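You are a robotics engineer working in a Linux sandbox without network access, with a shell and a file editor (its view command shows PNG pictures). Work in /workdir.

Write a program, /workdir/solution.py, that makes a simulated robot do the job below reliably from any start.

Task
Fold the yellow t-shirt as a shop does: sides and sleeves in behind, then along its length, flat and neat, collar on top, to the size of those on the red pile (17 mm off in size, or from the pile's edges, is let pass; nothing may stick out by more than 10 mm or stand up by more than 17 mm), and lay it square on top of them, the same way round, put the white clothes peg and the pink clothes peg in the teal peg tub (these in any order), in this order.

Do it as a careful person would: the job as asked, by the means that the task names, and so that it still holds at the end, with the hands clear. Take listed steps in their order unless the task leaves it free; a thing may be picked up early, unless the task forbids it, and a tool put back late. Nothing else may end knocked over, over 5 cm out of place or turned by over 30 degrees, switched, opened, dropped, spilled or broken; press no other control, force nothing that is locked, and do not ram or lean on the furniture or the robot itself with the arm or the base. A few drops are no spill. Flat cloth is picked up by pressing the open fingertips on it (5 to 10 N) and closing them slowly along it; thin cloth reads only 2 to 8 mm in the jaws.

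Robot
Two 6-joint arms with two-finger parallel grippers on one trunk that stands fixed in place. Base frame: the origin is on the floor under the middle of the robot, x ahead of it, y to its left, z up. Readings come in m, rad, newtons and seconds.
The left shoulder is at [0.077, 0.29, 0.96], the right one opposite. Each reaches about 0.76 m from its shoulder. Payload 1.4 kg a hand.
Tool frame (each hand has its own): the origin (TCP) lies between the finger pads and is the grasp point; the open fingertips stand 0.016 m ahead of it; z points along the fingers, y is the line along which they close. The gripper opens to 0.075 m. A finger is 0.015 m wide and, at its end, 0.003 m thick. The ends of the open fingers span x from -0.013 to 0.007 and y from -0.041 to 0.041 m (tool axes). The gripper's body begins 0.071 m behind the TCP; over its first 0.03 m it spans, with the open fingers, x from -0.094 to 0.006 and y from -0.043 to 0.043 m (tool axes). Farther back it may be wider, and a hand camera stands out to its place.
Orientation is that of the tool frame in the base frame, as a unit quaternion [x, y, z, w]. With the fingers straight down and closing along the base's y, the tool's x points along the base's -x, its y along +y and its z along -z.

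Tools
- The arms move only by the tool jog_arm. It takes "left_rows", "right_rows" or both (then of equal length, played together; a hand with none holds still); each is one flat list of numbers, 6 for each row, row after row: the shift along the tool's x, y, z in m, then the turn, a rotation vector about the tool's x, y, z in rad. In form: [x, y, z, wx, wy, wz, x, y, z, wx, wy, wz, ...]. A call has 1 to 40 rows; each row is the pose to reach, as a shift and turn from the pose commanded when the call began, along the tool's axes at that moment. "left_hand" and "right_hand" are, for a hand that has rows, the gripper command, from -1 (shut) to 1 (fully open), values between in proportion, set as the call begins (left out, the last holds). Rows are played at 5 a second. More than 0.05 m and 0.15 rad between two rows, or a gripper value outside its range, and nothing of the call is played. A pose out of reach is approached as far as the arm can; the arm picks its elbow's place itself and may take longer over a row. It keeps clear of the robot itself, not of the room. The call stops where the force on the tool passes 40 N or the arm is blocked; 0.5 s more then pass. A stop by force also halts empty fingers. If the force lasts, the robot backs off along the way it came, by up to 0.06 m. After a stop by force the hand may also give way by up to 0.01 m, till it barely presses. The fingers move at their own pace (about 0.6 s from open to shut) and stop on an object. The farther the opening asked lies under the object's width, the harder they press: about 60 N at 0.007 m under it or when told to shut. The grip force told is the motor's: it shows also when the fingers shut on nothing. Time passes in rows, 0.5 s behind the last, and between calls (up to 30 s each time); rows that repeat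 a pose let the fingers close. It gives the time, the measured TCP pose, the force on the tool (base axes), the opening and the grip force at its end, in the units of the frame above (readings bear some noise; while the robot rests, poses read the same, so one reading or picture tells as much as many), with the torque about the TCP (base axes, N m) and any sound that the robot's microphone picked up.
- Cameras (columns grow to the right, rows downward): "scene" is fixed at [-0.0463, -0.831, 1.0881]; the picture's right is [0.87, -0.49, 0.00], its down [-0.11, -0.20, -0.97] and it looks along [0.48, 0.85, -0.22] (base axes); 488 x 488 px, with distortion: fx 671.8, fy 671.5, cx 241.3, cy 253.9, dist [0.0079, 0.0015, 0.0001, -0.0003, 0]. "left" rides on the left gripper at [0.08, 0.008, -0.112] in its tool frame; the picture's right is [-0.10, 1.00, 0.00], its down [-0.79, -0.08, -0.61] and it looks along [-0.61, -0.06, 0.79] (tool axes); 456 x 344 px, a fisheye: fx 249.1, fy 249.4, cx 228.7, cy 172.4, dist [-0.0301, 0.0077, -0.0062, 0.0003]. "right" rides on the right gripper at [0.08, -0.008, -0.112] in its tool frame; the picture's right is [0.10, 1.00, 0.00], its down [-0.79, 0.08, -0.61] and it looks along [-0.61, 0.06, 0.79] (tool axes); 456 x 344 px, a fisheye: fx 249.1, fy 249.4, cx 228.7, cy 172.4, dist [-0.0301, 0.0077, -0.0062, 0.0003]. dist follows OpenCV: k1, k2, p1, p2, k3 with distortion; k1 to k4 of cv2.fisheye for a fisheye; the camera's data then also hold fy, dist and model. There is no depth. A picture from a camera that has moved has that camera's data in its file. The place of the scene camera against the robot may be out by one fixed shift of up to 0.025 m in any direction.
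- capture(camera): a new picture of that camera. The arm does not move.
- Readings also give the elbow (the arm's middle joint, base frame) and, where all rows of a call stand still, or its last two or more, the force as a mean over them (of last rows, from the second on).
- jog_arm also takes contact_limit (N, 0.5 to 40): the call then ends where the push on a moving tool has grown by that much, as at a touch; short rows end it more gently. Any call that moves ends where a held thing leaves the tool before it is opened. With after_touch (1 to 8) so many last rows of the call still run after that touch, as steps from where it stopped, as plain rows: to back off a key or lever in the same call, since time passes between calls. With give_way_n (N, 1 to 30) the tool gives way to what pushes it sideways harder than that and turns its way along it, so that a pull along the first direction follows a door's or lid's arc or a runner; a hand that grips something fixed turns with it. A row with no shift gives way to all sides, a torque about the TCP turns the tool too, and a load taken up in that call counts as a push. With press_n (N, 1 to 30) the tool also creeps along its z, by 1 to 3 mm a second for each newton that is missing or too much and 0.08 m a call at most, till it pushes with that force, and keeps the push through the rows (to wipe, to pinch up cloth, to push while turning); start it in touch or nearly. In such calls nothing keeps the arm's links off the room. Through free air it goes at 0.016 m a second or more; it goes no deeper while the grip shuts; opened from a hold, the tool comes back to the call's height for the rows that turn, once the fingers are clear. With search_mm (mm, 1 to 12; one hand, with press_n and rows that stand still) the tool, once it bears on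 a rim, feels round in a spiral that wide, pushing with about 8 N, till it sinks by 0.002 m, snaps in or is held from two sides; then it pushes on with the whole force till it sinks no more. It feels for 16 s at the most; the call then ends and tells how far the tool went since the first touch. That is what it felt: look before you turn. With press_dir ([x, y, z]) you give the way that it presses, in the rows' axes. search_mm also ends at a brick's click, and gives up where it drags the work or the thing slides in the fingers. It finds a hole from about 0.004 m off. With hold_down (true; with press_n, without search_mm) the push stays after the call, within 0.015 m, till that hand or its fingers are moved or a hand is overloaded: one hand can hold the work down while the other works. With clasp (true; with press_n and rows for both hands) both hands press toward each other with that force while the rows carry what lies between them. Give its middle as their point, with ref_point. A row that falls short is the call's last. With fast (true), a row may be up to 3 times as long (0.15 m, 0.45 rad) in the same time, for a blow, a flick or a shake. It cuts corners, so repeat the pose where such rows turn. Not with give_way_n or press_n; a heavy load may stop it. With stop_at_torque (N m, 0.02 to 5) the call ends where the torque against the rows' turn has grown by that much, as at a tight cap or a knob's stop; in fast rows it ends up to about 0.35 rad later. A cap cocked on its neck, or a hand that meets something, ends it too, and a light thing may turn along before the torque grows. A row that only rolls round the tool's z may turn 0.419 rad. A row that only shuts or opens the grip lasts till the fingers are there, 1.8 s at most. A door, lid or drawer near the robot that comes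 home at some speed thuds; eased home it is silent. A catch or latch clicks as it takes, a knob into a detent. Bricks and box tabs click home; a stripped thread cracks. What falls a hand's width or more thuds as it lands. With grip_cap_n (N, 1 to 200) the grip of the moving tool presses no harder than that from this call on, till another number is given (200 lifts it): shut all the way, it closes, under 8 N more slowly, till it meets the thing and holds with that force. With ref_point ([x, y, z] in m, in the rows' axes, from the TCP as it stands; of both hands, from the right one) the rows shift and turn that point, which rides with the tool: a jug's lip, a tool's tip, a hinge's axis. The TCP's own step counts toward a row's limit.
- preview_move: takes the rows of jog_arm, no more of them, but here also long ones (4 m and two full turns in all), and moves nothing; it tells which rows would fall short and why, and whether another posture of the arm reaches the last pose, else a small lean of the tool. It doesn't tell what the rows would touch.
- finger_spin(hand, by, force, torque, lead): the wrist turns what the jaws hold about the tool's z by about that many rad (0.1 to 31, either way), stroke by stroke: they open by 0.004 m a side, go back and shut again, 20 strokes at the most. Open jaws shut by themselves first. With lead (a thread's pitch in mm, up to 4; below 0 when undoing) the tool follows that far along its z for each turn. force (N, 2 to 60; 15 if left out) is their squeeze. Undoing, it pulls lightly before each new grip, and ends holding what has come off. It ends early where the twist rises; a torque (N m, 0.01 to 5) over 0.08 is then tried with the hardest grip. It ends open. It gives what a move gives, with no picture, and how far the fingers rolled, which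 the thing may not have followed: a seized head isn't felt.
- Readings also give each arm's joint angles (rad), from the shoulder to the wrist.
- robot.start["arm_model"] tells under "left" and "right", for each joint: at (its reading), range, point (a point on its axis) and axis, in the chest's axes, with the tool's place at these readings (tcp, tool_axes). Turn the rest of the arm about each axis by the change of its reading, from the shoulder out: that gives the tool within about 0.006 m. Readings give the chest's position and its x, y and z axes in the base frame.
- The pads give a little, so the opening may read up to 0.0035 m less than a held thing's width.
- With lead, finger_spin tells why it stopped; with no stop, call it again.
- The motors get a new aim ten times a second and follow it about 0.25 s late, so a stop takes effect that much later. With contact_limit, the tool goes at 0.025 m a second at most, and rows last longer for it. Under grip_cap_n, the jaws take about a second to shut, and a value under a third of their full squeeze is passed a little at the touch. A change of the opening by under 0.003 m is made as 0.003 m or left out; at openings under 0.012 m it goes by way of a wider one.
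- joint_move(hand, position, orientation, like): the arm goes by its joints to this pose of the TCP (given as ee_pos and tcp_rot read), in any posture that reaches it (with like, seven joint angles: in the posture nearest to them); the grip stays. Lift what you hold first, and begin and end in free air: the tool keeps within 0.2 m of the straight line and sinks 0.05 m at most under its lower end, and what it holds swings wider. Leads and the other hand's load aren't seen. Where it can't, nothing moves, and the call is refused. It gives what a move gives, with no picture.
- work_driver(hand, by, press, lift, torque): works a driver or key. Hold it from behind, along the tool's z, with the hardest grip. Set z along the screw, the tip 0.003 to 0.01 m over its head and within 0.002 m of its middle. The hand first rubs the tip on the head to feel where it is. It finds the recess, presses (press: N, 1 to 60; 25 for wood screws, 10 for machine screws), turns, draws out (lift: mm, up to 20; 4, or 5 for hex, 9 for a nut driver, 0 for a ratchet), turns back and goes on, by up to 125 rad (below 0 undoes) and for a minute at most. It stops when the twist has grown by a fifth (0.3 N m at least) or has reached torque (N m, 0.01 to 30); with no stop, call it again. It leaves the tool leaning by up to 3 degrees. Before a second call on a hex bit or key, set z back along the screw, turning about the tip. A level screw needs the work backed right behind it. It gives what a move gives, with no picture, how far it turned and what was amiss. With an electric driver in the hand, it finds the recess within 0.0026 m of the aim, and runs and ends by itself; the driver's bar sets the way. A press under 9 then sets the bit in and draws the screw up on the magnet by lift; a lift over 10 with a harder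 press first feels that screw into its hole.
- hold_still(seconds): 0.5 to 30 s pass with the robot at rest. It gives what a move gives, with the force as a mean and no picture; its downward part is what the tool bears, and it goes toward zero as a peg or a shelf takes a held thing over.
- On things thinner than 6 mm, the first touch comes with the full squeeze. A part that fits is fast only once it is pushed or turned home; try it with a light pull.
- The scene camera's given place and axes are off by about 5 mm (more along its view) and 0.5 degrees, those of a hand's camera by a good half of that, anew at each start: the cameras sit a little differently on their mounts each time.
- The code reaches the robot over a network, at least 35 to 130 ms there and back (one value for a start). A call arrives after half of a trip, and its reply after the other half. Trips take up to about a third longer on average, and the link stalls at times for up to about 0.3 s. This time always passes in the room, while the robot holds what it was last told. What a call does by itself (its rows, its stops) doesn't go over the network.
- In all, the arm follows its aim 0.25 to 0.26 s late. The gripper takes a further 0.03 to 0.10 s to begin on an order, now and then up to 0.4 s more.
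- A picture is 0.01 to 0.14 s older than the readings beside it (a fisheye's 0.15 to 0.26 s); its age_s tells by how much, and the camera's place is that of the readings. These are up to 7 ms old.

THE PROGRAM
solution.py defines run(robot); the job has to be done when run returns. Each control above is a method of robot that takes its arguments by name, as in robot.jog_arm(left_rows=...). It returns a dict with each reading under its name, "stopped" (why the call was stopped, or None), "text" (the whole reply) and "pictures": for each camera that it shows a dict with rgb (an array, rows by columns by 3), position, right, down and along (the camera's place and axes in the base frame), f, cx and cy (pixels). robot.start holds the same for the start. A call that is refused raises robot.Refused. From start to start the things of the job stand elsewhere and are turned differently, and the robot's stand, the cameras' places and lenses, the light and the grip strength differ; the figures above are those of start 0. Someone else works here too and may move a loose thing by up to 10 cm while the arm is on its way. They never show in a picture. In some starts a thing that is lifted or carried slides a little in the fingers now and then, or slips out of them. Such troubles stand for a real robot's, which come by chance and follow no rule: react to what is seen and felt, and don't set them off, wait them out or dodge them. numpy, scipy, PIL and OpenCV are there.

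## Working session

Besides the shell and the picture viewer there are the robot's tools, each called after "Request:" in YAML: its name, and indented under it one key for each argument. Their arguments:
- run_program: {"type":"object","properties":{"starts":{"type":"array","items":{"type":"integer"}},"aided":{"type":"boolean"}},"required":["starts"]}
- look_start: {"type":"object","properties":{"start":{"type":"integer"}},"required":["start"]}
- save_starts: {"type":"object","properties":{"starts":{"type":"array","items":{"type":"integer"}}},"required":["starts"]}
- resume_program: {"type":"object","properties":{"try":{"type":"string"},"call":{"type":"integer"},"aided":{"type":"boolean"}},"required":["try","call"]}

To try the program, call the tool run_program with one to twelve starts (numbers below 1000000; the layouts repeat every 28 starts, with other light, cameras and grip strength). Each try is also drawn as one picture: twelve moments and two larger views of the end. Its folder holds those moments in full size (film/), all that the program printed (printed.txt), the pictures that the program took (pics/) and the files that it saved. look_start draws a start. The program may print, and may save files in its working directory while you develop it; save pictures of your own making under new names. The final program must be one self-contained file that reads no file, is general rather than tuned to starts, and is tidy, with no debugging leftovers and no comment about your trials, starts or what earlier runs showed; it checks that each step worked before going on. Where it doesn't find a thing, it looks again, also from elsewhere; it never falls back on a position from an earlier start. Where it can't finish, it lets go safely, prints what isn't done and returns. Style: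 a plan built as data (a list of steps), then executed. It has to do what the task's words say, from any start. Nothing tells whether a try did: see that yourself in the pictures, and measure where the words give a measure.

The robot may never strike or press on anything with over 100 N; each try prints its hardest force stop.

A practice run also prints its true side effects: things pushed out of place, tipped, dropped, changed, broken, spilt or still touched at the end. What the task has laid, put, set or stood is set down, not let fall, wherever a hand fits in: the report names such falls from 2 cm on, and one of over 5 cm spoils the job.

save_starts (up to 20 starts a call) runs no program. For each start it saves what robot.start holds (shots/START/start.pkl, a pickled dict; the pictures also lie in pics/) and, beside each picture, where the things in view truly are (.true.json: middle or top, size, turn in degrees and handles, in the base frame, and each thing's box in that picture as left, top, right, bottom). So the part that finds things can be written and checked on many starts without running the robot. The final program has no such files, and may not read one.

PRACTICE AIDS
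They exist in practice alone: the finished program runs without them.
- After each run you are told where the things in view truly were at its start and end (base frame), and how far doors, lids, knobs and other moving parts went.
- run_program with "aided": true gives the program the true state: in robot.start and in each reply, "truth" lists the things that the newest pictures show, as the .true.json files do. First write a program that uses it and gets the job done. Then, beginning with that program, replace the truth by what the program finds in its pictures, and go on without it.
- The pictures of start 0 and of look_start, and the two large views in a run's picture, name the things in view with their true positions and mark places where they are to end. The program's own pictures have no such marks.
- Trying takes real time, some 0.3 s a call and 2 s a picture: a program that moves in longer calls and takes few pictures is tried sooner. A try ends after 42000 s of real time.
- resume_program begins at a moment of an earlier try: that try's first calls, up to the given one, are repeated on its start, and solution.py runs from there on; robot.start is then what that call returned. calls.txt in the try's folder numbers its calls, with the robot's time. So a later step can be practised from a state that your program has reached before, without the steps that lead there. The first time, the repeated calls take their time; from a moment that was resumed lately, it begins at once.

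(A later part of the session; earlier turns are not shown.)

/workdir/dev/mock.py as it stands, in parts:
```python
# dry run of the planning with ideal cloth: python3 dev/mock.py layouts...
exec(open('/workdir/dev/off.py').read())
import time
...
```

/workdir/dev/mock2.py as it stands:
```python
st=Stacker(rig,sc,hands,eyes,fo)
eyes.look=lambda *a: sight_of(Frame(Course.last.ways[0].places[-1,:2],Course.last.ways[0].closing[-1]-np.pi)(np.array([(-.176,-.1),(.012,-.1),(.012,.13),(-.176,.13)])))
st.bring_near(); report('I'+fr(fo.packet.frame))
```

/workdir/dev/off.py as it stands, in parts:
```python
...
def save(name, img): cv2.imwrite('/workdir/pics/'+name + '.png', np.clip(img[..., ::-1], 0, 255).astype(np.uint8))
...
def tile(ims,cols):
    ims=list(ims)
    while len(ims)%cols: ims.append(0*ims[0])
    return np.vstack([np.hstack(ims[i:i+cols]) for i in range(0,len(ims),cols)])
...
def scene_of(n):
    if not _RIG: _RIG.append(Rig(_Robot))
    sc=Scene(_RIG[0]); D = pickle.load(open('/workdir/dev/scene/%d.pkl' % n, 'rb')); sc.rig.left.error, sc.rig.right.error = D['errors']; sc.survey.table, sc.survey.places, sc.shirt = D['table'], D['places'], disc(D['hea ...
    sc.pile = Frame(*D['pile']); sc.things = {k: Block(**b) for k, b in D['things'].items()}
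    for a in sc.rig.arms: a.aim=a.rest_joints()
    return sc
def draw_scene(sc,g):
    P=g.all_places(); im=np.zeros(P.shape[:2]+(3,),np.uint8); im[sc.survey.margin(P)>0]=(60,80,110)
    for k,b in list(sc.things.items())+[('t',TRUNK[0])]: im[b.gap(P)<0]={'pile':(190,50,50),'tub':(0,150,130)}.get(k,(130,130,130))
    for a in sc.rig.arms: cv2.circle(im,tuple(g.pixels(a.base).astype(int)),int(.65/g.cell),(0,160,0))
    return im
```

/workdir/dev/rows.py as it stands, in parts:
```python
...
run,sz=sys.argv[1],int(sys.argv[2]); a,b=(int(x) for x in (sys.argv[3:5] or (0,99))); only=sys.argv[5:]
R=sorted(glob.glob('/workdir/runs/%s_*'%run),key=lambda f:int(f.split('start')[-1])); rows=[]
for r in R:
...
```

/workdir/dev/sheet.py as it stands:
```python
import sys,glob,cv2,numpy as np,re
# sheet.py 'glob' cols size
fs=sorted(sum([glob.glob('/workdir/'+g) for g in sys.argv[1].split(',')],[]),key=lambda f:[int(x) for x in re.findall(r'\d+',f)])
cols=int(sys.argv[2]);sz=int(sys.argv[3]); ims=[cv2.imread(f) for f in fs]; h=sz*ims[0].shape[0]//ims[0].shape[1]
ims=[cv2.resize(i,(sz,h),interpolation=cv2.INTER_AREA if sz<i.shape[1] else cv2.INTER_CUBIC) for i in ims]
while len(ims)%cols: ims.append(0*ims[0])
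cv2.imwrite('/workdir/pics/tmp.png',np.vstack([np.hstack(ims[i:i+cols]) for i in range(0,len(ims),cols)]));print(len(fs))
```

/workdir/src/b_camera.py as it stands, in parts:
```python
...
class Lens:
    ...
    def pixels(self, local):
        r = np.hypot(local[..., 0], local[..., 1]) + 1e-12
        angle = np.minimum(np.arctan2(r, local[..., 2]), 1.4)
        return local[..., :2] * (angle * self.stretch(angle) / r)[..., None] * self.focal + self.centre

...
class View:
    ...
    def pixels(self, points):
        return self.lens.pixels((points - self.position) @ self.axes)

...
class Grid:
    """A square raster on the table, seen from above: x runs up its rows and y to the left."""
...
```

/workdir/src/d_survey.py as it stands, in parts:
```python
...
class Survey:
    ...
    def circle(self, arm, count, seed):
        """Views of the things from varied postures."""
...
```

```bash
cd /workdir && python3 dev/sheet.py 'runs/031_start29/look0[78].png runs/031_start48/look0[789].png runs/031_start48/look10.png runs/031_start52/look0[78].png' 4 480; for s in 29 32 40 48; do echo == $s; grep -A14 'STEP fold in the second' runs/031_start$s/log.txt | cut -c1-160; done; ls dev; cat dev/x11.py | head -60
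```

```text
== 29
[1095|340|c215] STEP fold in the second side
[1095|340|c215]   course lr 27 418 9.1
[1095|340|c215]   course l 27 26 0.0
[1123|347|c218]   pinch True [3.0] [[-0.0, 2.0, 0.0]]
[1160|351|c219]   follow True [2.9] [[3.0, 0.0, 1.0]]
[1175|352|c220]   course l 14 5 0.0
[1199|358|c223]   pinch True [2.3] [[-10.0, -3.0, -2.0]]
[1210|359|c224]   follow True [2.3] [[-3.0, -1.0, -4.0]]
[1225|367|c231] look 8 second_side 0.072 [0.392, 0.287]
[1225|367|c231]   strip [0.21, 0.156] 0.4129 0.0132
[1225|367|c231] PRINT fold in the second side: the second side is not folded neatly
[1226|369|c232] PRINT Not done: fold in the second side, fold it along its length, bring it near the pile, lay it on the pile, put the white peg in the tub, put
== 32
[1255|362|c234] STEP fold in the second side
[1255|362|c234]   course lr 27 263 7.1
[1255|362|c234]   course l 27 20 0.1
[1331|372|c237]   pinch True [3.2] [[1.0, 0.0, 1.0]]
[1357|376|c238]   follow True [3.1] [[2.0, -1.0, 2.0]]
[1365|378|c239]   course l 15 5 0.1
[1386|385|c243]   pinch False [37.9] [[0.0, -8.0, 112.0]]
[1386|385|c243] PRINT fold in the second side: the fingers did not get hold of the shirt
[1387|387|c244] PRINT Not done: fold in the second side, fold it along its length, bring it near the pile, lay it on the pile, put the white peg in the tub, put
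== 40
[1006|329|c213] STEP fold in the second side
[1007|329|c213]   course lr 26 147 5.4
[1007|329|c213]   course l 27 13 0.1
[1031|336|c216]   pinch True [3.9] [[-4.0, -3.0, 0.0]]
[1068|339|c217]   follow True [3.4] [[-0.0, 2.0, 0.0]]
[1079|341|c218]   course l 15 5 0.0
[1097|348|c222]   pinch False [38.0] [[-1.0, -5.0, 108.0]]
[1097|348|c222] PRINT fold in the second side: the fingers did not get hold of the shirt
[1098|350|c223] PRINT Not done: fold in the second side, fold it along its length, bring it near the pile, lay it on the pile, put the white peg in the tub, put
== 48
[1014|295|c192] STEP fold in the second side
[1014|295|c192]   course lr 26 97 3.8
[1042|301|c195]   pinch True [3.5, 2.7] [[-6.0, -4.0, -3.0], [-6.0, 2.0, 1.0]]
[1089|305|c196]   follow True [3.5, 2.4] [[-4.0, -5.0, -2.0], [7.0, 2.0, 5.0]]
[1110|315|c204] look 8 second_side 0.072 [0.395, 0.281]
[1110|315|c204]   strip [0.177, 0.172] 0.429 0.0145
[1110|315|c204] STEP fold it along its length
[1110|315|c204]   course rl 32 86 0.2
[1140|321|c207]   pinch True [3.0, 2.7] [[8.0, 6.0, 3.0], [-2.0, 4.0, 3.0]]
[1202|326|c208]   follow True [2.7, 2.7] [[1.0, -1.0, 3.0], [-1.0, -3.0, -0.0]]
[1233|334|c214] look 9 length 0.037 [0.394, 0.316]
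[1233|334|c214]   packet [0.188, 0.205] [0.396, 0.32] 6.0686
[1233|334|c214] STEP bring it near the pile
[1233|334|c214]   course l 28 40 0.1
[1281|342|c217]   pinch True [5.7] [[-6.0, -1.0, 4.0]]
ba.py
ba2.py
build.sh
cal
cal0.pkl
cal13.pkl
cal7.pkl
cal9.pkl
cam.py
dry.py
ed.py
feat.py
hooks.py
kin.py
lay.py
mock.py
mock2.py
off.py
oldhands.py
rows.py
scene
sheet.py
show.sh
spyon.py
spyshirt.py
st.sh
stiff.py
summ.py
sv
x1.py
x10.py
x11.py
x12.py
x13.py
x14.py
x15.py
x16.py
x17.py
x18.py
x2.py
x3.py
x4.py
x5.py
x6.py
x7.py
x8.py
x9.py
xlib.py
def run(robot):
    x = X(robot); rig = x.rig; l, r = rig.arms; C = (.33, .21)
    x.look(C, .23, 2); P = x.o.points; K = x.keys()
    top = P[(P[:, 1] < .12) & (P[:, 1] > .04), 0]; c = top.mean(); lo, hi = np.median(top[top < c]) + .02, np.median(top[top > c]) - .017; y0, y1 = K[4, 1] + .022, np.percentile(P[:, 1], 95)
    def roll(p, q, rise):
        p, q = np.array(p), np.array(q); return [(*(p + (q - p) * t), h, angle_of(p - q)) for t, h in ((0, -.003), (.02, .015), (.2, rise), (.8, rise), (1, .025))]
    x.take(x.ways({a: roll((u, y0), (u + .015, y1 - .005), .09) for a, u in ((l, lo), (r, hi))}, .03, .3), .045); x.release(l, r, opening=.04); C = (.33, .31); x.look(C, .16, 2, stereo=True)
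    c = x.o.centre
    for d in ((0, 0), (0, -.08), (-.05, .03), (.05, .03)):
        W = Course({l: Way([above(c + d, .012)] * 2 + [above(c + d, .05), above(c + d, .09)], 0, 1, tilt=.3)}, x.blocks, True)
        t = W.tracks[l]; rig.play({l: t[np.r_[4:PINCH_ROW + 2, PINCH_ROW + 1, PINCH_ROW + 1:len(t)]]}, {l: .04}, push=np.r_[np.zeros(PINCH_ROW - 3), 5, 10, 10, 0, 0])
    x.look(C, .16, 2, stereo=True)
    P = x.o.points; yf = np.percentile(P[:, 1], 8); e = P[(P[:, 1] > yf + .015) & (P[:, 1] < yf + .06), 0]; c = e.mean(); lo, hi = np.median(e[e < c]) + .02, np.median(e[e > c]) - .02; w = (hi - lo) / 2
    pile = Frame(x.sv.places['pile'], np.radians(x.spy.truth['folded red t-shirt']['yaw']) + x.turn); x.L(pile.origin, pile.up, lo, hi, yf)
    a0, a1 = 0., pile.turn; m0 = np.array([(lo + hi) / 2, yf + .012])
    S = [(m0, -.003, a0), (m0 + [0, .005], .02, a0), (m0 + [.02, .07], .15, a0), (m0 + [.06, .07], .3, a0), (pile(0, .06), .3, a1), (pile(0, .07), .25, a1), (pile(0, .03), .18, a1), (pile(0, -.03), .11, a1), (pile(0, -.11), .055, a1)]
    x.take(x.ways({a: [(*Frame(p, t)(u, 0), h, t + np.pi / 2) for p, h, t in S] for a, u in ((l, -w), (r, w))}, .025, .3), .045); x.release(l, r, opening=.04); x.look(pile.origin, .17, 2, arm=r, stereo=True)
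    P = pile.local(x.o.points); yf = np.percentile(P[:, 1], 8); c = pile.local(x.o.centre)[0]
    S = [(pile(c, yf + .015), .04), (pile(c, yf + .02), .06), (pile(0, 0), .2), (pile(0, .06), .31), (pile(0, .07), .25), (pile(0, .03), .18), (pile(0, -.03), .11), (pile(0, -.11), .055)]
    x.take(x.ways({r: [(*p, h, a1 + np.pi / 2) for p, h in S]}, .025, .15), .05); x.release(r, opening=.04); x.look(pile.origin, .17, 2, arm=r, stereo=True)
    x.L(x.spy.truth['yellow t-shirt'])Traceback (most recent call last):
  File "/workdir/dev/sheet.py", line 4, in <module>
    cols=int(sys.argv[2]);sz=int(sys.argv[3]); ims=[cv2.imread(f) for f in fs]; h=sz*ims[0].shape[0]//ims[0].shape[1]
                                                                                     ~~~^^^
IndexError: list index out of range
```

View /workdir/pics/tmp.png

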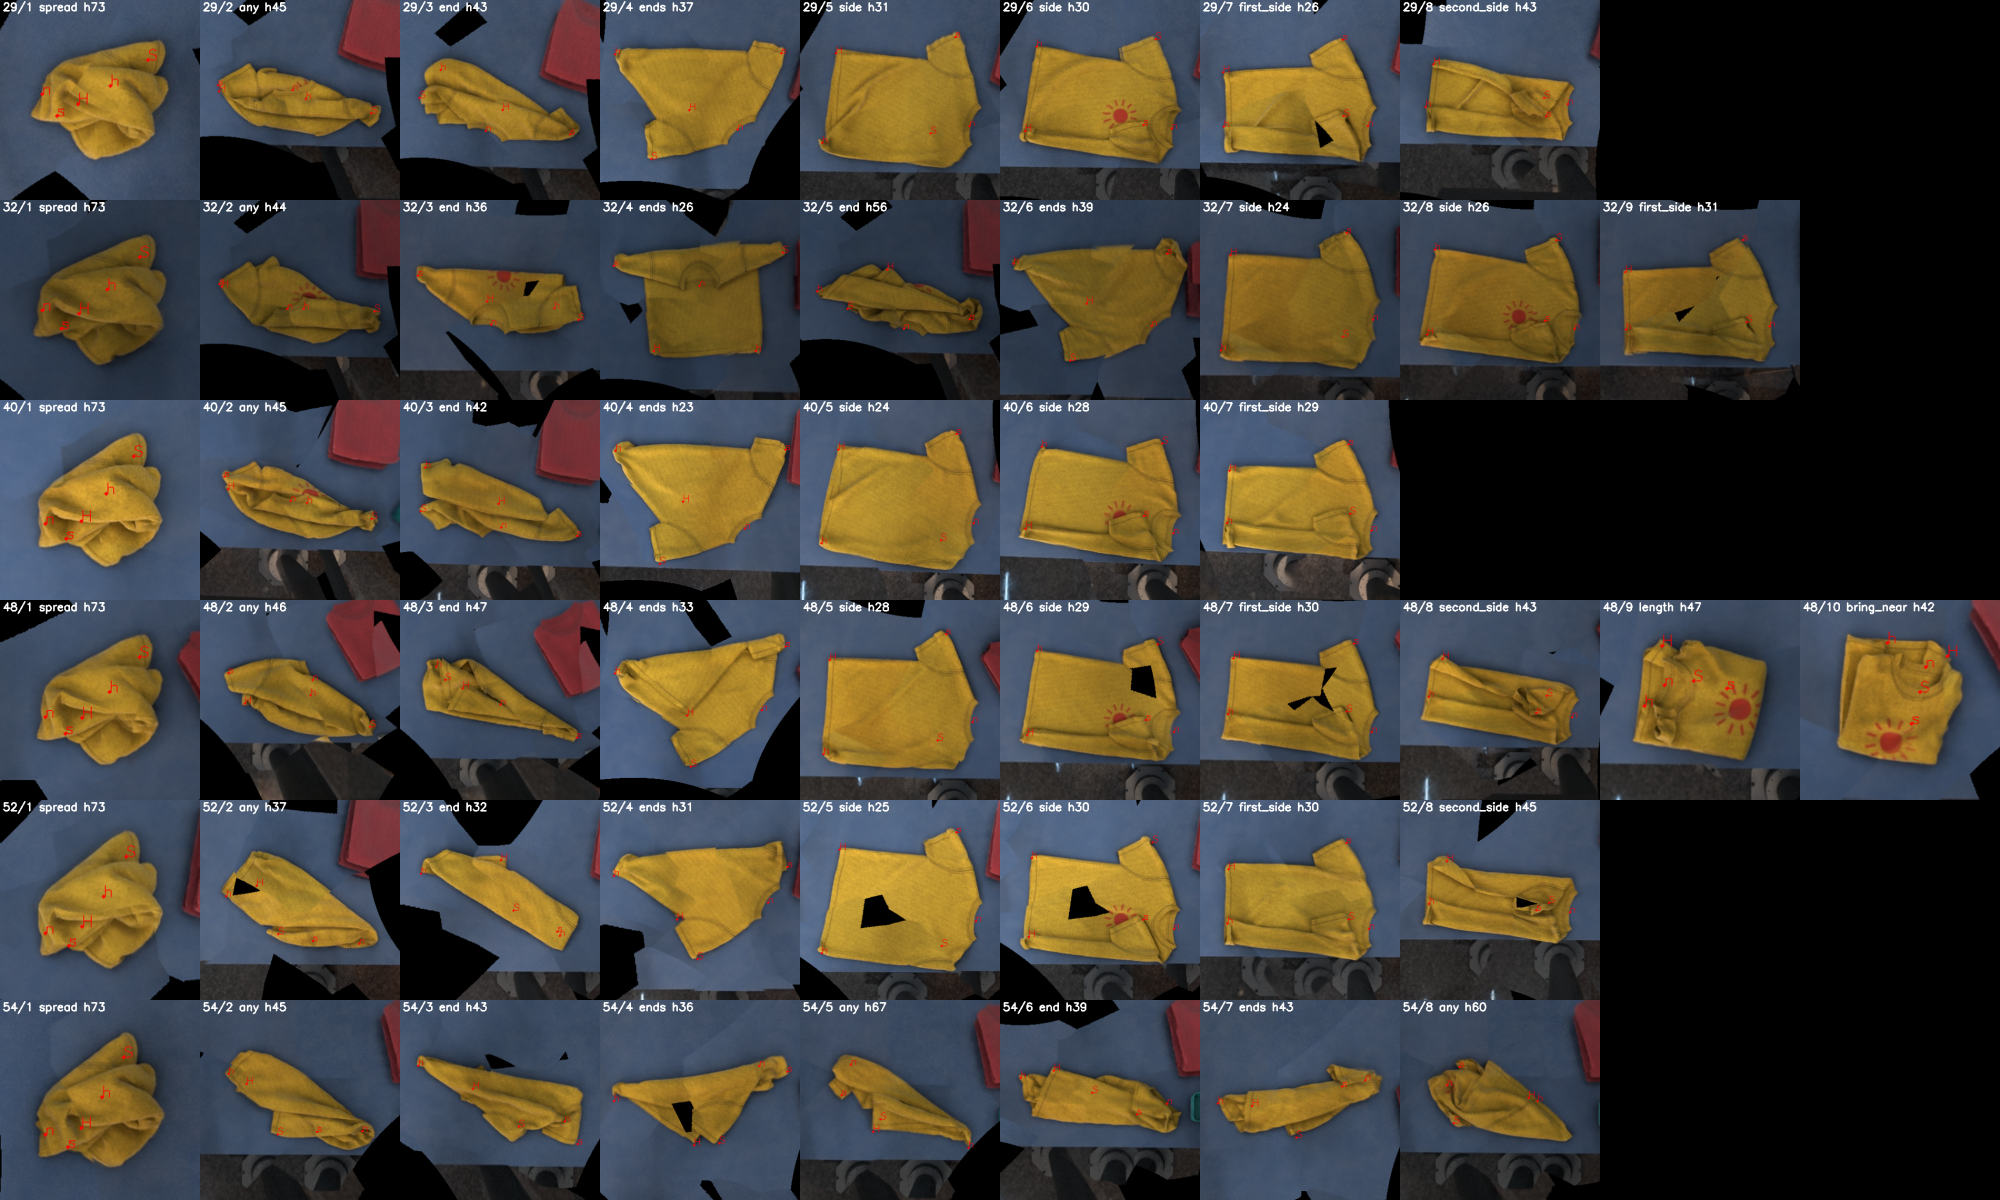

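```bash
cd /workdir && cat dev/sheet.py; cat > dev/sheet.py <<'E'
# sheet.py 'glob glob ...' cols size   (globs relative to /workdir/runs)
import sys,glob,cv2,numpy as np
fs=[f for g in sys.argv[1].replace(',',' ').split() for f in sorted(glob.glob('/workdir/runs/'+g))]
cols=int(sys.argv[2]);sz=int(sys.argv[3]); ims=[cv2.imread(f) for f in fs]; h=sz*ims[0].shape[0]//ims[0].shape[1]
ims=[cv2.resize(i,(sz,h),interpolation=cv2.INTER_AREA if i.shape[1]>sz else cv2.INTER_CUBIC) for i in ims]
while len(ims)%cols: ims.append(0*ims[0])
cv2.imwrite('/workdir/pics/tmp.png',np.vstack([np.hstack(ims[i:i+cols]) for i in range(0,len(ims),cols)]))
E
python3 dev/sheet.py '031_start29/look0[78].png 031_start48/look0[789].png 031_start48/look10.png 031_start52/look0[78].png' 4 400; cat dev/x13.py dev/x14.py; ls runs/019*/ runs/022*
```

```text
import sys,glob,cv2,numpy as np,re
# sheet.py 'glob' cols size
fs=sorted(sum([glob.glob('/workdir/'+g) for g in sys.argv[1].split(',')],[]),key=lambda f:[int(x) for x in re.findall(r'\d+',f)])
cols=int(sys.argv[2]);sz=int(sys.argv[3]); ims=[cv2.imread(f) for f in fs]; h=sz*ims[0].shape[0]//ims[0].shape[1]
ims=[cv2.resize(i,(sz,h),interpolation=cv2.INTER_AREA if sz<i.shape[1] else cv2.INTER_CUBIC) for i in ims]
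while len(ims)%cols: ims.append(0*ims[0])
cv2.imwrite('/workdir/pics/tmp.png',np.vstack([np.hstack(ims[i:i+cols]) for i in range(0,len(ims),cols)]));print(len(fs))
def roll(p, q, a, rise, end=.02):
    d = angle_of(p - q)
    return [(*(p + (q - p) * t), h, d + a * (1 - 2 * t)) for t, h in ((0, -.003), (.03, .015), (.3, rise), (.7, rise), (1, end))]
def run(robot):
    x = X(robot); rig = x.rig; l, r = rig.arms; C = (.43, .22)
    HALF = COLLAR + SLOPES[-1] + SIDES[-1] + HEMS[-1]
    x.look(C, .24, 3); f = x.o.find(HALF)[0]; x.L('fit', x.o.agreement(HALF, f))
    s = f(-.118, .391); h = f(-.118, .012); w = norm(s - h)
    R = [(*s, -.003, 1.57), (*s, .12, 1.57), (.55, .03, .38, 1.57), (.68, .03, .38, 1.57), (.68, .03, .33, 1.57), (.38, .03, .06, 1.57), (.26, .03, .012, 1.57)]
    L = [(*h, -.003, 1.57), (*h, .12, 1.57)] + [(p[0], p[1] + w, p[2], 1.57) for p in R[2:]]
    x.take(x.ways({l: L, r: R}, .05, .3), .04); x.release(l, r); C = (.41, .22); x.look(C, .23, 3)
    HALF = HALF + SLEEVES[-1]; f = x.o.find(HALF)[0]; x.L('fit', x.o.agreement(HALF, f))
    P = f.local(x.o.points); T = P[P[:, 0].argmin()] + [.014, .002]; H = P[P.sum(1).argmin()] + [.012, .014]; x.L(T, H)
    m = lambda p: f(-.227 - p[0], p[1])
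    x.take(x.ways({l: roll(f(H), m(H), 0, .035), r: roll(f(T), m(T), -.6, .07)}, .02, .2), .038); x.release(l, r); C = (.35, .22); x.look(C, .22, 3, stereo=True)
    P = f.local(x.o.points); mid = P[(P[:, 1] > .34) & (P[:, 1] < .39), 0]; lo, hi = np.median(mid[mid < 0]), np.median(mid[mid > 0]); x.L(lo, hi)
    W = {}
    for a, u, sg in ((l, lo, -1), (r, hi, 1)):
        d = angle_of(f.up); tw = -sg * .7; u -= sg * .014
        W[a] = [(*f(u - sg * i, y), z, d + tw * k) for i, y, z, k in ((0, .4, -.003, 1), (0, .41, .02, 1), (.003, .5, .05, 1), (.003, .47, .075, .6), (.003, .36, .085, -.4), (.003, .2, .07, -1), (.003, .115, .025, -1))]
    x.take(x.ways(W, .025, .25), .042); x.release(l, r); x.look((.35, .23), .17, 2, stereo=True)
    x.L(x.spy.truth['yellow t-shirt'])
def run(robot):
    x = X(robot); rig = x.rig; l, r = rig.arms; C = (.35, .2)
    x.look(C, .23, 3); K = x.keys(); hem = (K[0, :2] + K[1, :2]) / 2; f = Frame(hem, angle_of(K[4, :2] - hem) - np.pi / 2); f = Frame(f(0, f.local(x.o.points)[:, 1].min() + .002), f.turn)
    P = f.local(x.o.points); mid = P[(P[:, 1] > .34) & (P[:, 1] < .39), 0]; lo, hi = np.median(mid[mid < 0]), np.median(mid[mid > 0]); x.L(lo, hi)
    W = {}
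    for a, u, sg in ((l, lo, -1), (r, hi, 1)):
        d = angle_of(f.up); tw = -sg * .7; u -= sg * .014; y0 = P[abs(P[:, 0] - u) < .004, 1].max() - .013; x.L(y0)
        W[a] = [(*f(u - sg * i, y), z, d + tw * k) for i, y, z, k in ((0, y0, -.003, 1), (0, .41, .02, 1), (.003, .50, .055, 1), (.003, .47, .08, .6), (.003, .36, .09, -.4), (.003, .2, .075, -1), (.003, .115, .028, -1))]
    x.take(x.ways(W, .025, .25), .042); x.spy.capture(camera='left'); x.spy.capture(camera='right'); x.spy.capture(camera='scene'); x.release(l, r); x.look((.35, .2), .17, 2, stereo=True)
    x.L(x.spy.truth['yellow t-shirt'])
runs/019_start38/:
calls.txt
film
film.png
log.txt
look01.png
look02.png
look03.png
look03_1.png
look04.png
look04_1.png
looks.pkl
pics
printed.txt
solution.py

runs/022_start38:
calls.txt
film
film.png
log.txt
look01.png
look02.png
look02_1.png
looks.pkl
pics
printed.txt
solution.py
```

View /workdir/pics/tmp.png

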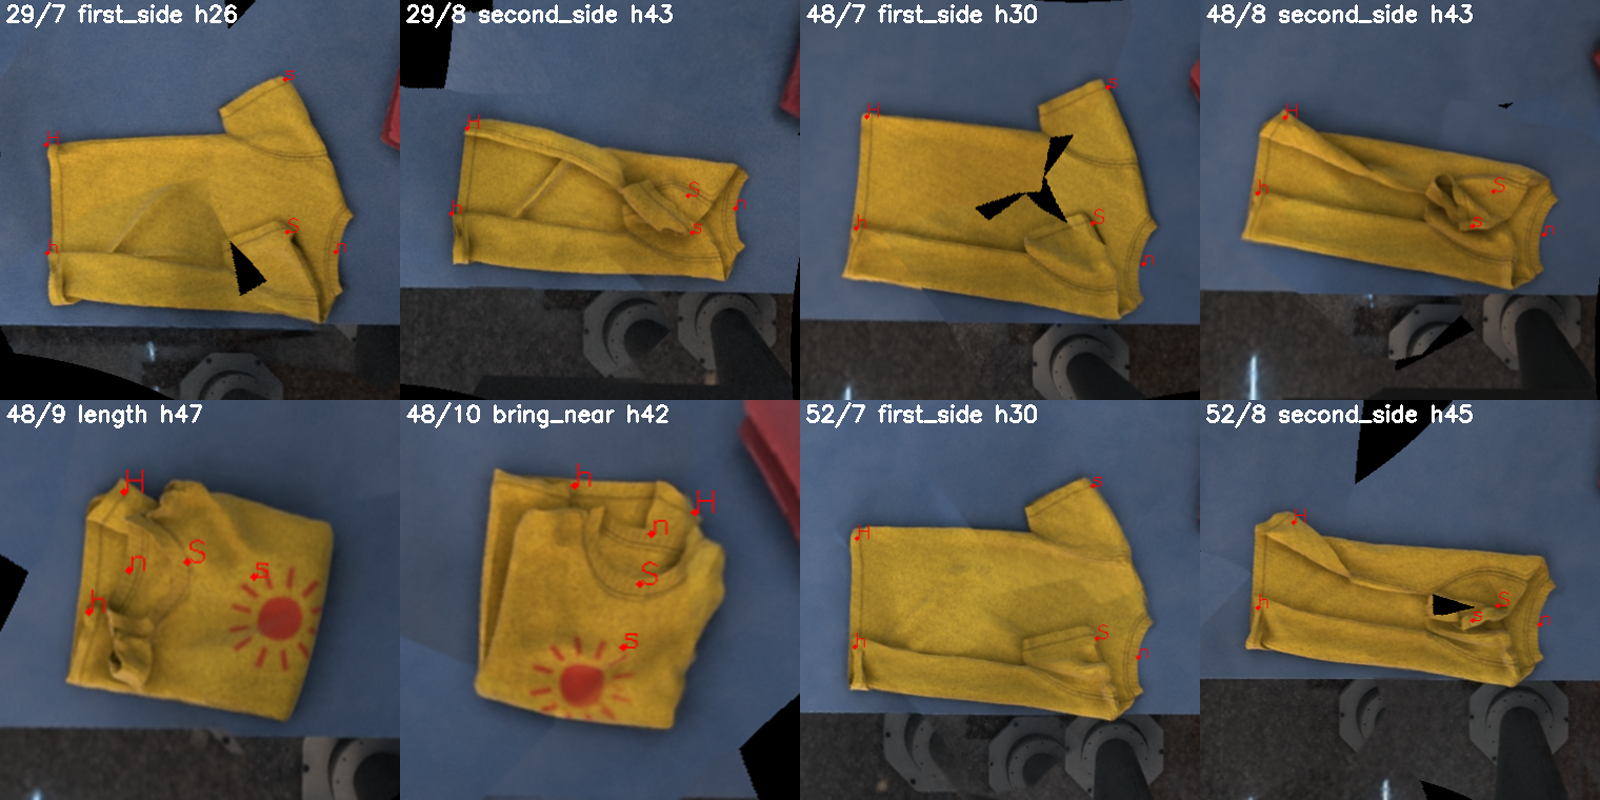

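```bash
cd /workdir && cat dev/mock.py; cat dev/dry.py; ls dev/scene
cat > /tmp/l.py <<'E'
exec(open('/workdir/dev/off.py').read())
ims=[]
have={}
for f in glob.glob('/workdir/dev/scene/*.pkl'): n=int(os.path.basename(f)[:-4]); have[n%28]=n
for k in sorted(have):
    sc=scene_of(have[k]); g=Grid((.45,.12),.56,.004); im=draw_scene(sc,g)
    cv2.arrowedLine(im,tuple(g.pixels(sc.pile.origin).astype(int)),tuple(g.pixels(sc.pile(0,.11)).astype(int)),(255,255,255),2)
    cv2.circle(im,tuple(g.pixels(sc.shirt.mean(0)).astype(int)),8,(230,200,0),-1)
    cv2.putText(im,str(k),(5,20),0,.7,(255,255,255),2); ims.append(im)
save('tmp',tile(ims,7))
E
python3 /tmp/l.py
```

```text
# dry run of the planning with ideal cloth: python3 dev/mock.py layouts...
exec(open('/workdir/dev/off.py').read())
import time
MOST_LAYS=8
def play(s,tracks,jaws=None,push=0.,settle=0):
    for a,t in tracks.items(): a.aim=a.read=a.command=np.array(t[-1]); a.in_step=True; a.width=.006
    return True
Rig.play=play
LOG=[]
_c=Course.__init__
def ci(s,*a):
    _c(s,*a)
    if s.pinch: LOG.append(''.join(a.side[0] for a in s.arms)+('%.0f'%s.fault if s.sound else '!%.0f'%s.fault)); Course.last=s
Course.__init__=ci
HALF=[(0,0),(.159,0),(.159,.258),*CUFF,(.21,.343),(.173,.373),SHOULDER_END]+HALF_COLLAR
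FULL=np.array(HALF+mirrored(HALF))
def sight_of(P,up=None):
    g=Grid(P.mean(0),.4,.0015); m=cv2.fillPoly(np.zeros((g.size,g.size),np.uint8),[g.pixels(P).round().astype(np.int32)],1)
    s=Sight.__new__(Sight); s.outline=Outline(m,g); s.print=np.zeros((0,2)) if up is None else np.tile(up,(1000,1)); return s
def report(n):
    print(n,' '.join(LOG),end=' | '); LOG.clear()
def fr(f): return '(%.2f %.2f %.0f)'%(*f.origin,np.degrees(f.turn))
if __name__=='__main__':
  for n in map(int,sys.argv[1:]):
    t=time.time(); sc=scene_of(n); rig=sc.rig; l,r=rig.arms; hands=Hands(rig,sc); eyes=Eyes(rig,sc); sp=Spreader(rig,sc,hands,eyes); fo=Folder(rig,sc,hands,eyes,sp); fo.order=lambda x:x
    for p in PEGS: sc.things.pop(p,None)
    print('\n',n,end=': ')
    try:
        sp.hang({l:Grip(sc.shirt.mean(0),0,1)},one_hand_lay('left','left','right')); report('L'+fr(sp.laid))
        sp.hang({l:Grip(sp.laid(-.45,0),0,1)},one_hand_lay('left','right','left')); report('R'+fr(sp.laid)); f=sp.laid
        sp.hang({r:Grip(f(-.02,0),f.turn,.7),l:Grip(f(-.49,0),f.turn,.7)},diagonal_lay(.47)); report('C'+fr(sp.laid)); f=sp.laid
        sp.hang({r:Grip(f(-.28,.23),f.turn+.5,.4),l:Grip(f(0,.47),f.turn,.8)},side_lay((.125,.388),(.149,.01),BEFORE_FOLDING)); report('D'+fr(sp.laid)); f=sp.laid
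        fo.frame,fo.sight=f,sight_of(f(FULL))
        shapes=iter([lambda:sp.laid(FULL.clip(-1,[.097,1])),lambda:sp.laid(FULL.clip([-.09,-1],[.097,1])),lambda:Frame(np.mean([w.places[-1,:2] for w in Course.last.ways],0),sp.laid.turn)(np.array([(-.094,-.04),(.094,-.04),(.094,.19),(-.094,.19)]))])
        eyes.look=lambda *a: sight_of(next(shapes)())
        fo.fold_first_side(); report('F'+fr(sp.laid)); fo.fold_second_side(); report('G'); fo.fold_length(); report('H'+fr(fo.packet.frame))
        if 'Stacker' in globals():
            exec(open('/workdir/dev/mock2.py').read())
    except Trouble as e: report('TROUBLE '+str(e))
    print('%.0fs'%(time.time()-t),end='')
# whole solution.py (with hooks) against a fake robot with ideal cloth: python3 dev/dry.py layout [tail]
import os,sys,pickle
N=int(sys.argv[1]); os.makedirs('/tmp/dry_start%d'%N,exist_ok=True); os.chdir('/tmp/dry_start%d'%N)
exec(open('/workdir/solution.py').read())
class R: start=pickle.load(open('/workdir/shots/0/start.pkl','rb')); Refused=KeyError
def keep_scene(sc): pass
def play(s,tracks,jaws=None,push=0.,settle=0):
    for a,t in tracks.items(): a.aim=a.read=a.command=np.array(t[-1]); a.in_step=True; a.width=.0065; s.commands(a,t,np.broadcast_to(push,len(t)))
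    return True
Rig.play=play
HALF=[(0,0),(.159,0),(.159,.258),*CUFF,(.21,.343),(.173,.373),SHOULDER_END]+HALF_COLLAR; FULL=np.array(HALF+mirrored(HALF)); W={}
def explore(sc):
    load_scene(sc,N); W.update(P=cv2.convexHull(np.float32(disc(sc.shirt.mean(0),.1)))[:,0],up=None,sc=sc); [sc.things.pop(p,0) for p in PEGS]
    for a in sc.rig.arms: a.aim=a.rest_joints()
    SPY.truth={'yellow t-shirt':dict(own_corners=[[0,0,0]]*2+[[.4,.2,0]]*2,neck=[0,0,0],centre=[0,0,0],top_z=.75),'folded red t-shirt':dict(centre=[0,0,0],yaw=0)}
Scene.explore=explore
def clear_away(s,n): pass
Pegs.clear_away=Pegs.put_in_tub=clear_away; Scene.find_pile=lambda s: None
def snap(rig,arm):
    v=View(arm,None); g=Grid((.5,.2),.6,.001); im=np.zeros((g.size,g.size,3),np.uint8); im[:]=(70,90,125); cv2.fillPoly(im,[g.pixels(W['P']).round().astype(np.int32)],(180,140,30))
    if W['up'] is not None: cv2.circle(im,tuple(g.pixels(W['up']).astype(int)),25,(170,50,30),-1)
    v.rgb=g.sample(im,v.ground(np.stack(np.meshgrid(np.arange(456),np.arange(344)),-1),W.get('h',.005))); v.rgb[300:,170:290]=60; return v
Rig.snap=snap
watch(Lay,'ways',lambda s,r,g,f,*a: W.update(lay=s,f=f))
def laid(hands,r,course,*a):
    f,lay,w=W['f'],W['lay'],course.ways; n=NOTE[0]; RECT=np.array([(-.094,-.115),(.094,-.115),(.094,.115),(-.094,.115)]); mid=np.mean([x.places[-1,:2] for x in w],0)
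    if n in('any','end'): W.update(P=f(lay.rim.widened(.01)))
    elif n=='ends':
        g=Frame((0,0),f.turn+np.pi-.9); g=Frame(f(0,.5)-g(.159,0),g.turn); W.update(P=g(FULL[1:-4]))
    elif n=='side': W.update(P=f(FULL.clip(-1,[.15,1])),up=f(0,.283))
    elif n=='first_side': W.update(P=f(FULL.clip(-1,[.097,1])),up=None)
    elif n=='second_side': W.update(P=f(FULL.clip([-.09,-1],[.097,1])))
    else:
        g=Frame(mid+.075*f.up,f.turn+np.pi) if n=='length' else W['sc'].pile if n=='stack' else Frame(Frame(mid,w[0].closing[-1]-np.pi)(-.082,.015),w[0].closing[-1]-np.pi)
        W.update(P=g(RECT),up=g(0,-.04),h=.015+.042*(n=='stack'))
watch(Hands,'set_down',laid)
run(R); builtins.print(''.join(l[:170] for l in open('log.txt').readlines()[-int((sys.argv+[4])[2]):]))
0.pkl
1.pkl
11.pkl
12.pkl
13.pkl
14.pkl
15.pkl
16.pkl
17.pkl
18.pkl
19.pkl
2.pkl
20.pkl
21.pkl
22.pkl
24.pkl
25.pkl
26.pkl
29.pkl
3.pkl
32.pkl
4.pkl
40.pkl
48.pkl
5.pkl
52.pkl
54.pkl
6.pkl
8.pkl
```

View /workdir/pics/tmp.png

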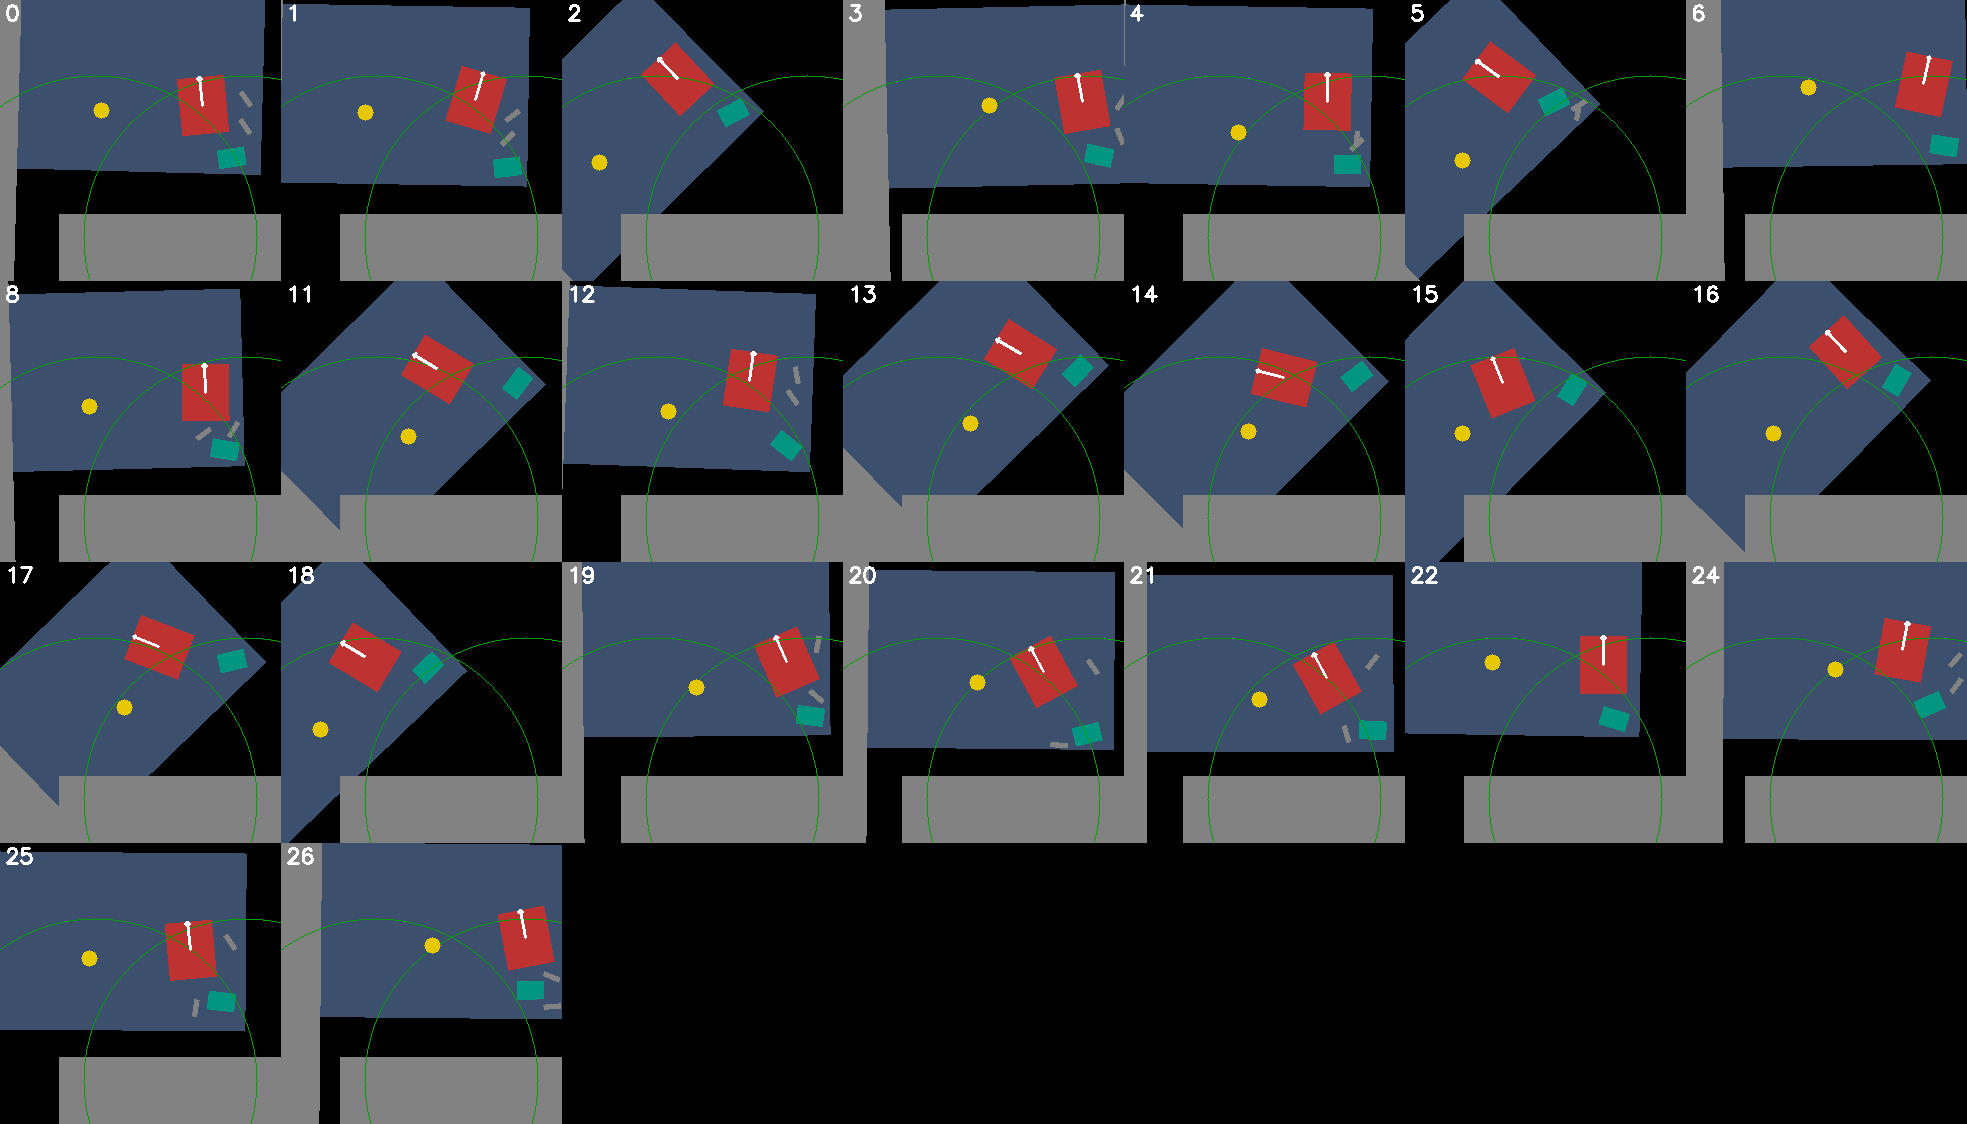

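```bash
cd /workdir
tail -n2 runs/022_start38/log.txt | cut -c1-1200; grep -A28 'def height_map' dev/xlib.py; cat dev/x18.py | cut -c1-420; python3 dev/sheet.py '022_start38/look02.png 023_start38/look0?.png 024_start38/look0?.png 025_start38/look0?.png 026_start38/look0?.png' 6 300
```

```text
[140|465|c32] look 2 0.29 0.783 [[0.28, 0.313, 0.006], [0.373, 0.326, 0.01], [0.357, 0.228, 0.018], [0.337, 0.25, 0.005], [0.337, 0.333, 0.007], [0.327, 0.228, 0.013]]
[140|465|c32] {'name': 'yellow t-shirt', 'centre': [0.332, 0.218, 0.753], 'corners': [[0.429, 0.119, 0.745], [0.423, 0.316, 0.742], [0.23, 0.309, 0.751], [0.229, 0.125, 0.764]], 'top_z': 0.783, 'own_corners': [[0.287, 0.304, 0.746], [0.381, 0.314, 0.75], [0.362, 0.217, 0.758], [0.343, 0.239, 0.745]], 'lies_open': 0.29, 'neck': [0.345, 0.322, 0.747]}
def height_map(views, grid, low=0.0, high=0.05):
    places = grid.all_places(); levels = np.arange(low - 0.006, high, 0.002)
    def blur(a, s): return cv2.GaussianBlur(a, (0, 0), s)
    prepared = []
    for view in views:
        light = np.log(view.image()[..., :2].mean(2) + 8)
        detail = blur(light, 0.7) - blur(light, 2.5)
        prepared.append((np.tanh(detail / (2 * np.median(abs(detail)) + 1e-4) / 2), ndimage.binary_erosion(view.clear(), iterations=3).astype(np.float32)))
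    scores = []; w = 0.006 / grid.cell
    for level in levels:
        laid = []
        for view, (detail, clear) in zip(views, prepared):
            at = view.pixels(on_plane(places, level)).astype(np.float32)
            laid.append(cv2.remap(detail * clear, at, None, cv2.INTER_LINEAR))
        power = [blur(a * a, w) + 0.01 for a in laid]
        scores.append(sum(blur(laid[i] * laid[j], w) / np.sqrt(power[i] * power[j]) for i, j in itertools.combinations(range(len(laid)), 2)))
    scores = ndimage.gaussian_filter1d(np.array(scores), 0.7, axis=0)
    return levels[scores.argmax(0)], scores.max(0)
def packet(x):
    K = x.keys(); P = x.o.points; c = x.o.centre; a = angle_of(K[4, :2] - c) - np.pi / 2; N = np.arctan2(*x.o.normals.T[::-1])
    for _ in range(4): d = wrap(N - a, np.pi / 2); a += np.median(d[abs(d) < .3])
    f = Frame(c, a); Q = f.local(P); m = abs(Q[:, 1]) < .06; lo, hi = np.median(Q[m & (Q[:, 0] < 0), 0]), np.median(Q[m & (Q[:, 0] > 0), 0]); y0 = np.median(Q[(abs(Q[:, 0]) < .06) & (Q[:, 1] < 0), 1])
    x.L('packet', hi - lo, Q[:, 1].max() - y0, a); return Frame(f((lo + hi) / 2, y0), a), (hi - lo) / 2
def pile_of(x): return Frame(x.sv.places['pile'], np.radians(x.spy.truth['folded red t-shirt']['yaw']) + x.turn)
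def run(robot):
    global SPY
    SPY = Spy(robot); rig = Rig(SPY); sc = Scene(rig); pegs = Pegs(rig, sc, Hands(rig, sc))
    sc.explore(); keep_scene(sc); sc.tub_turn = sc.things['tub'].turn; L('survey', sc.survey.fit, sc.survey.table)
    def shot(n):
        c = sc.things['tub'].centre; save('look%d' % n, top_view(list(rig.look_round(rig.by_distance(c)[0], disc(c, .07), 1)), Grid(c, .2 if n == 0 else .08, .001 if n == 0 else .0004), .015)[0])
    try:
        for n in sorted(PEGS, key=lambda n: sc.things[n].centre @ left_of(heading(sc.survey.table[0]))): pegs.clear_away(n)
    except Trouble as e: L('TROUBLE', e)
    keep_scene(sc); shot(0)
    for n in PEGS:
        try: pegs.put_in_tub(n)
        except Trouble as e: L('TROUBLE', e)
    shot(1)
```

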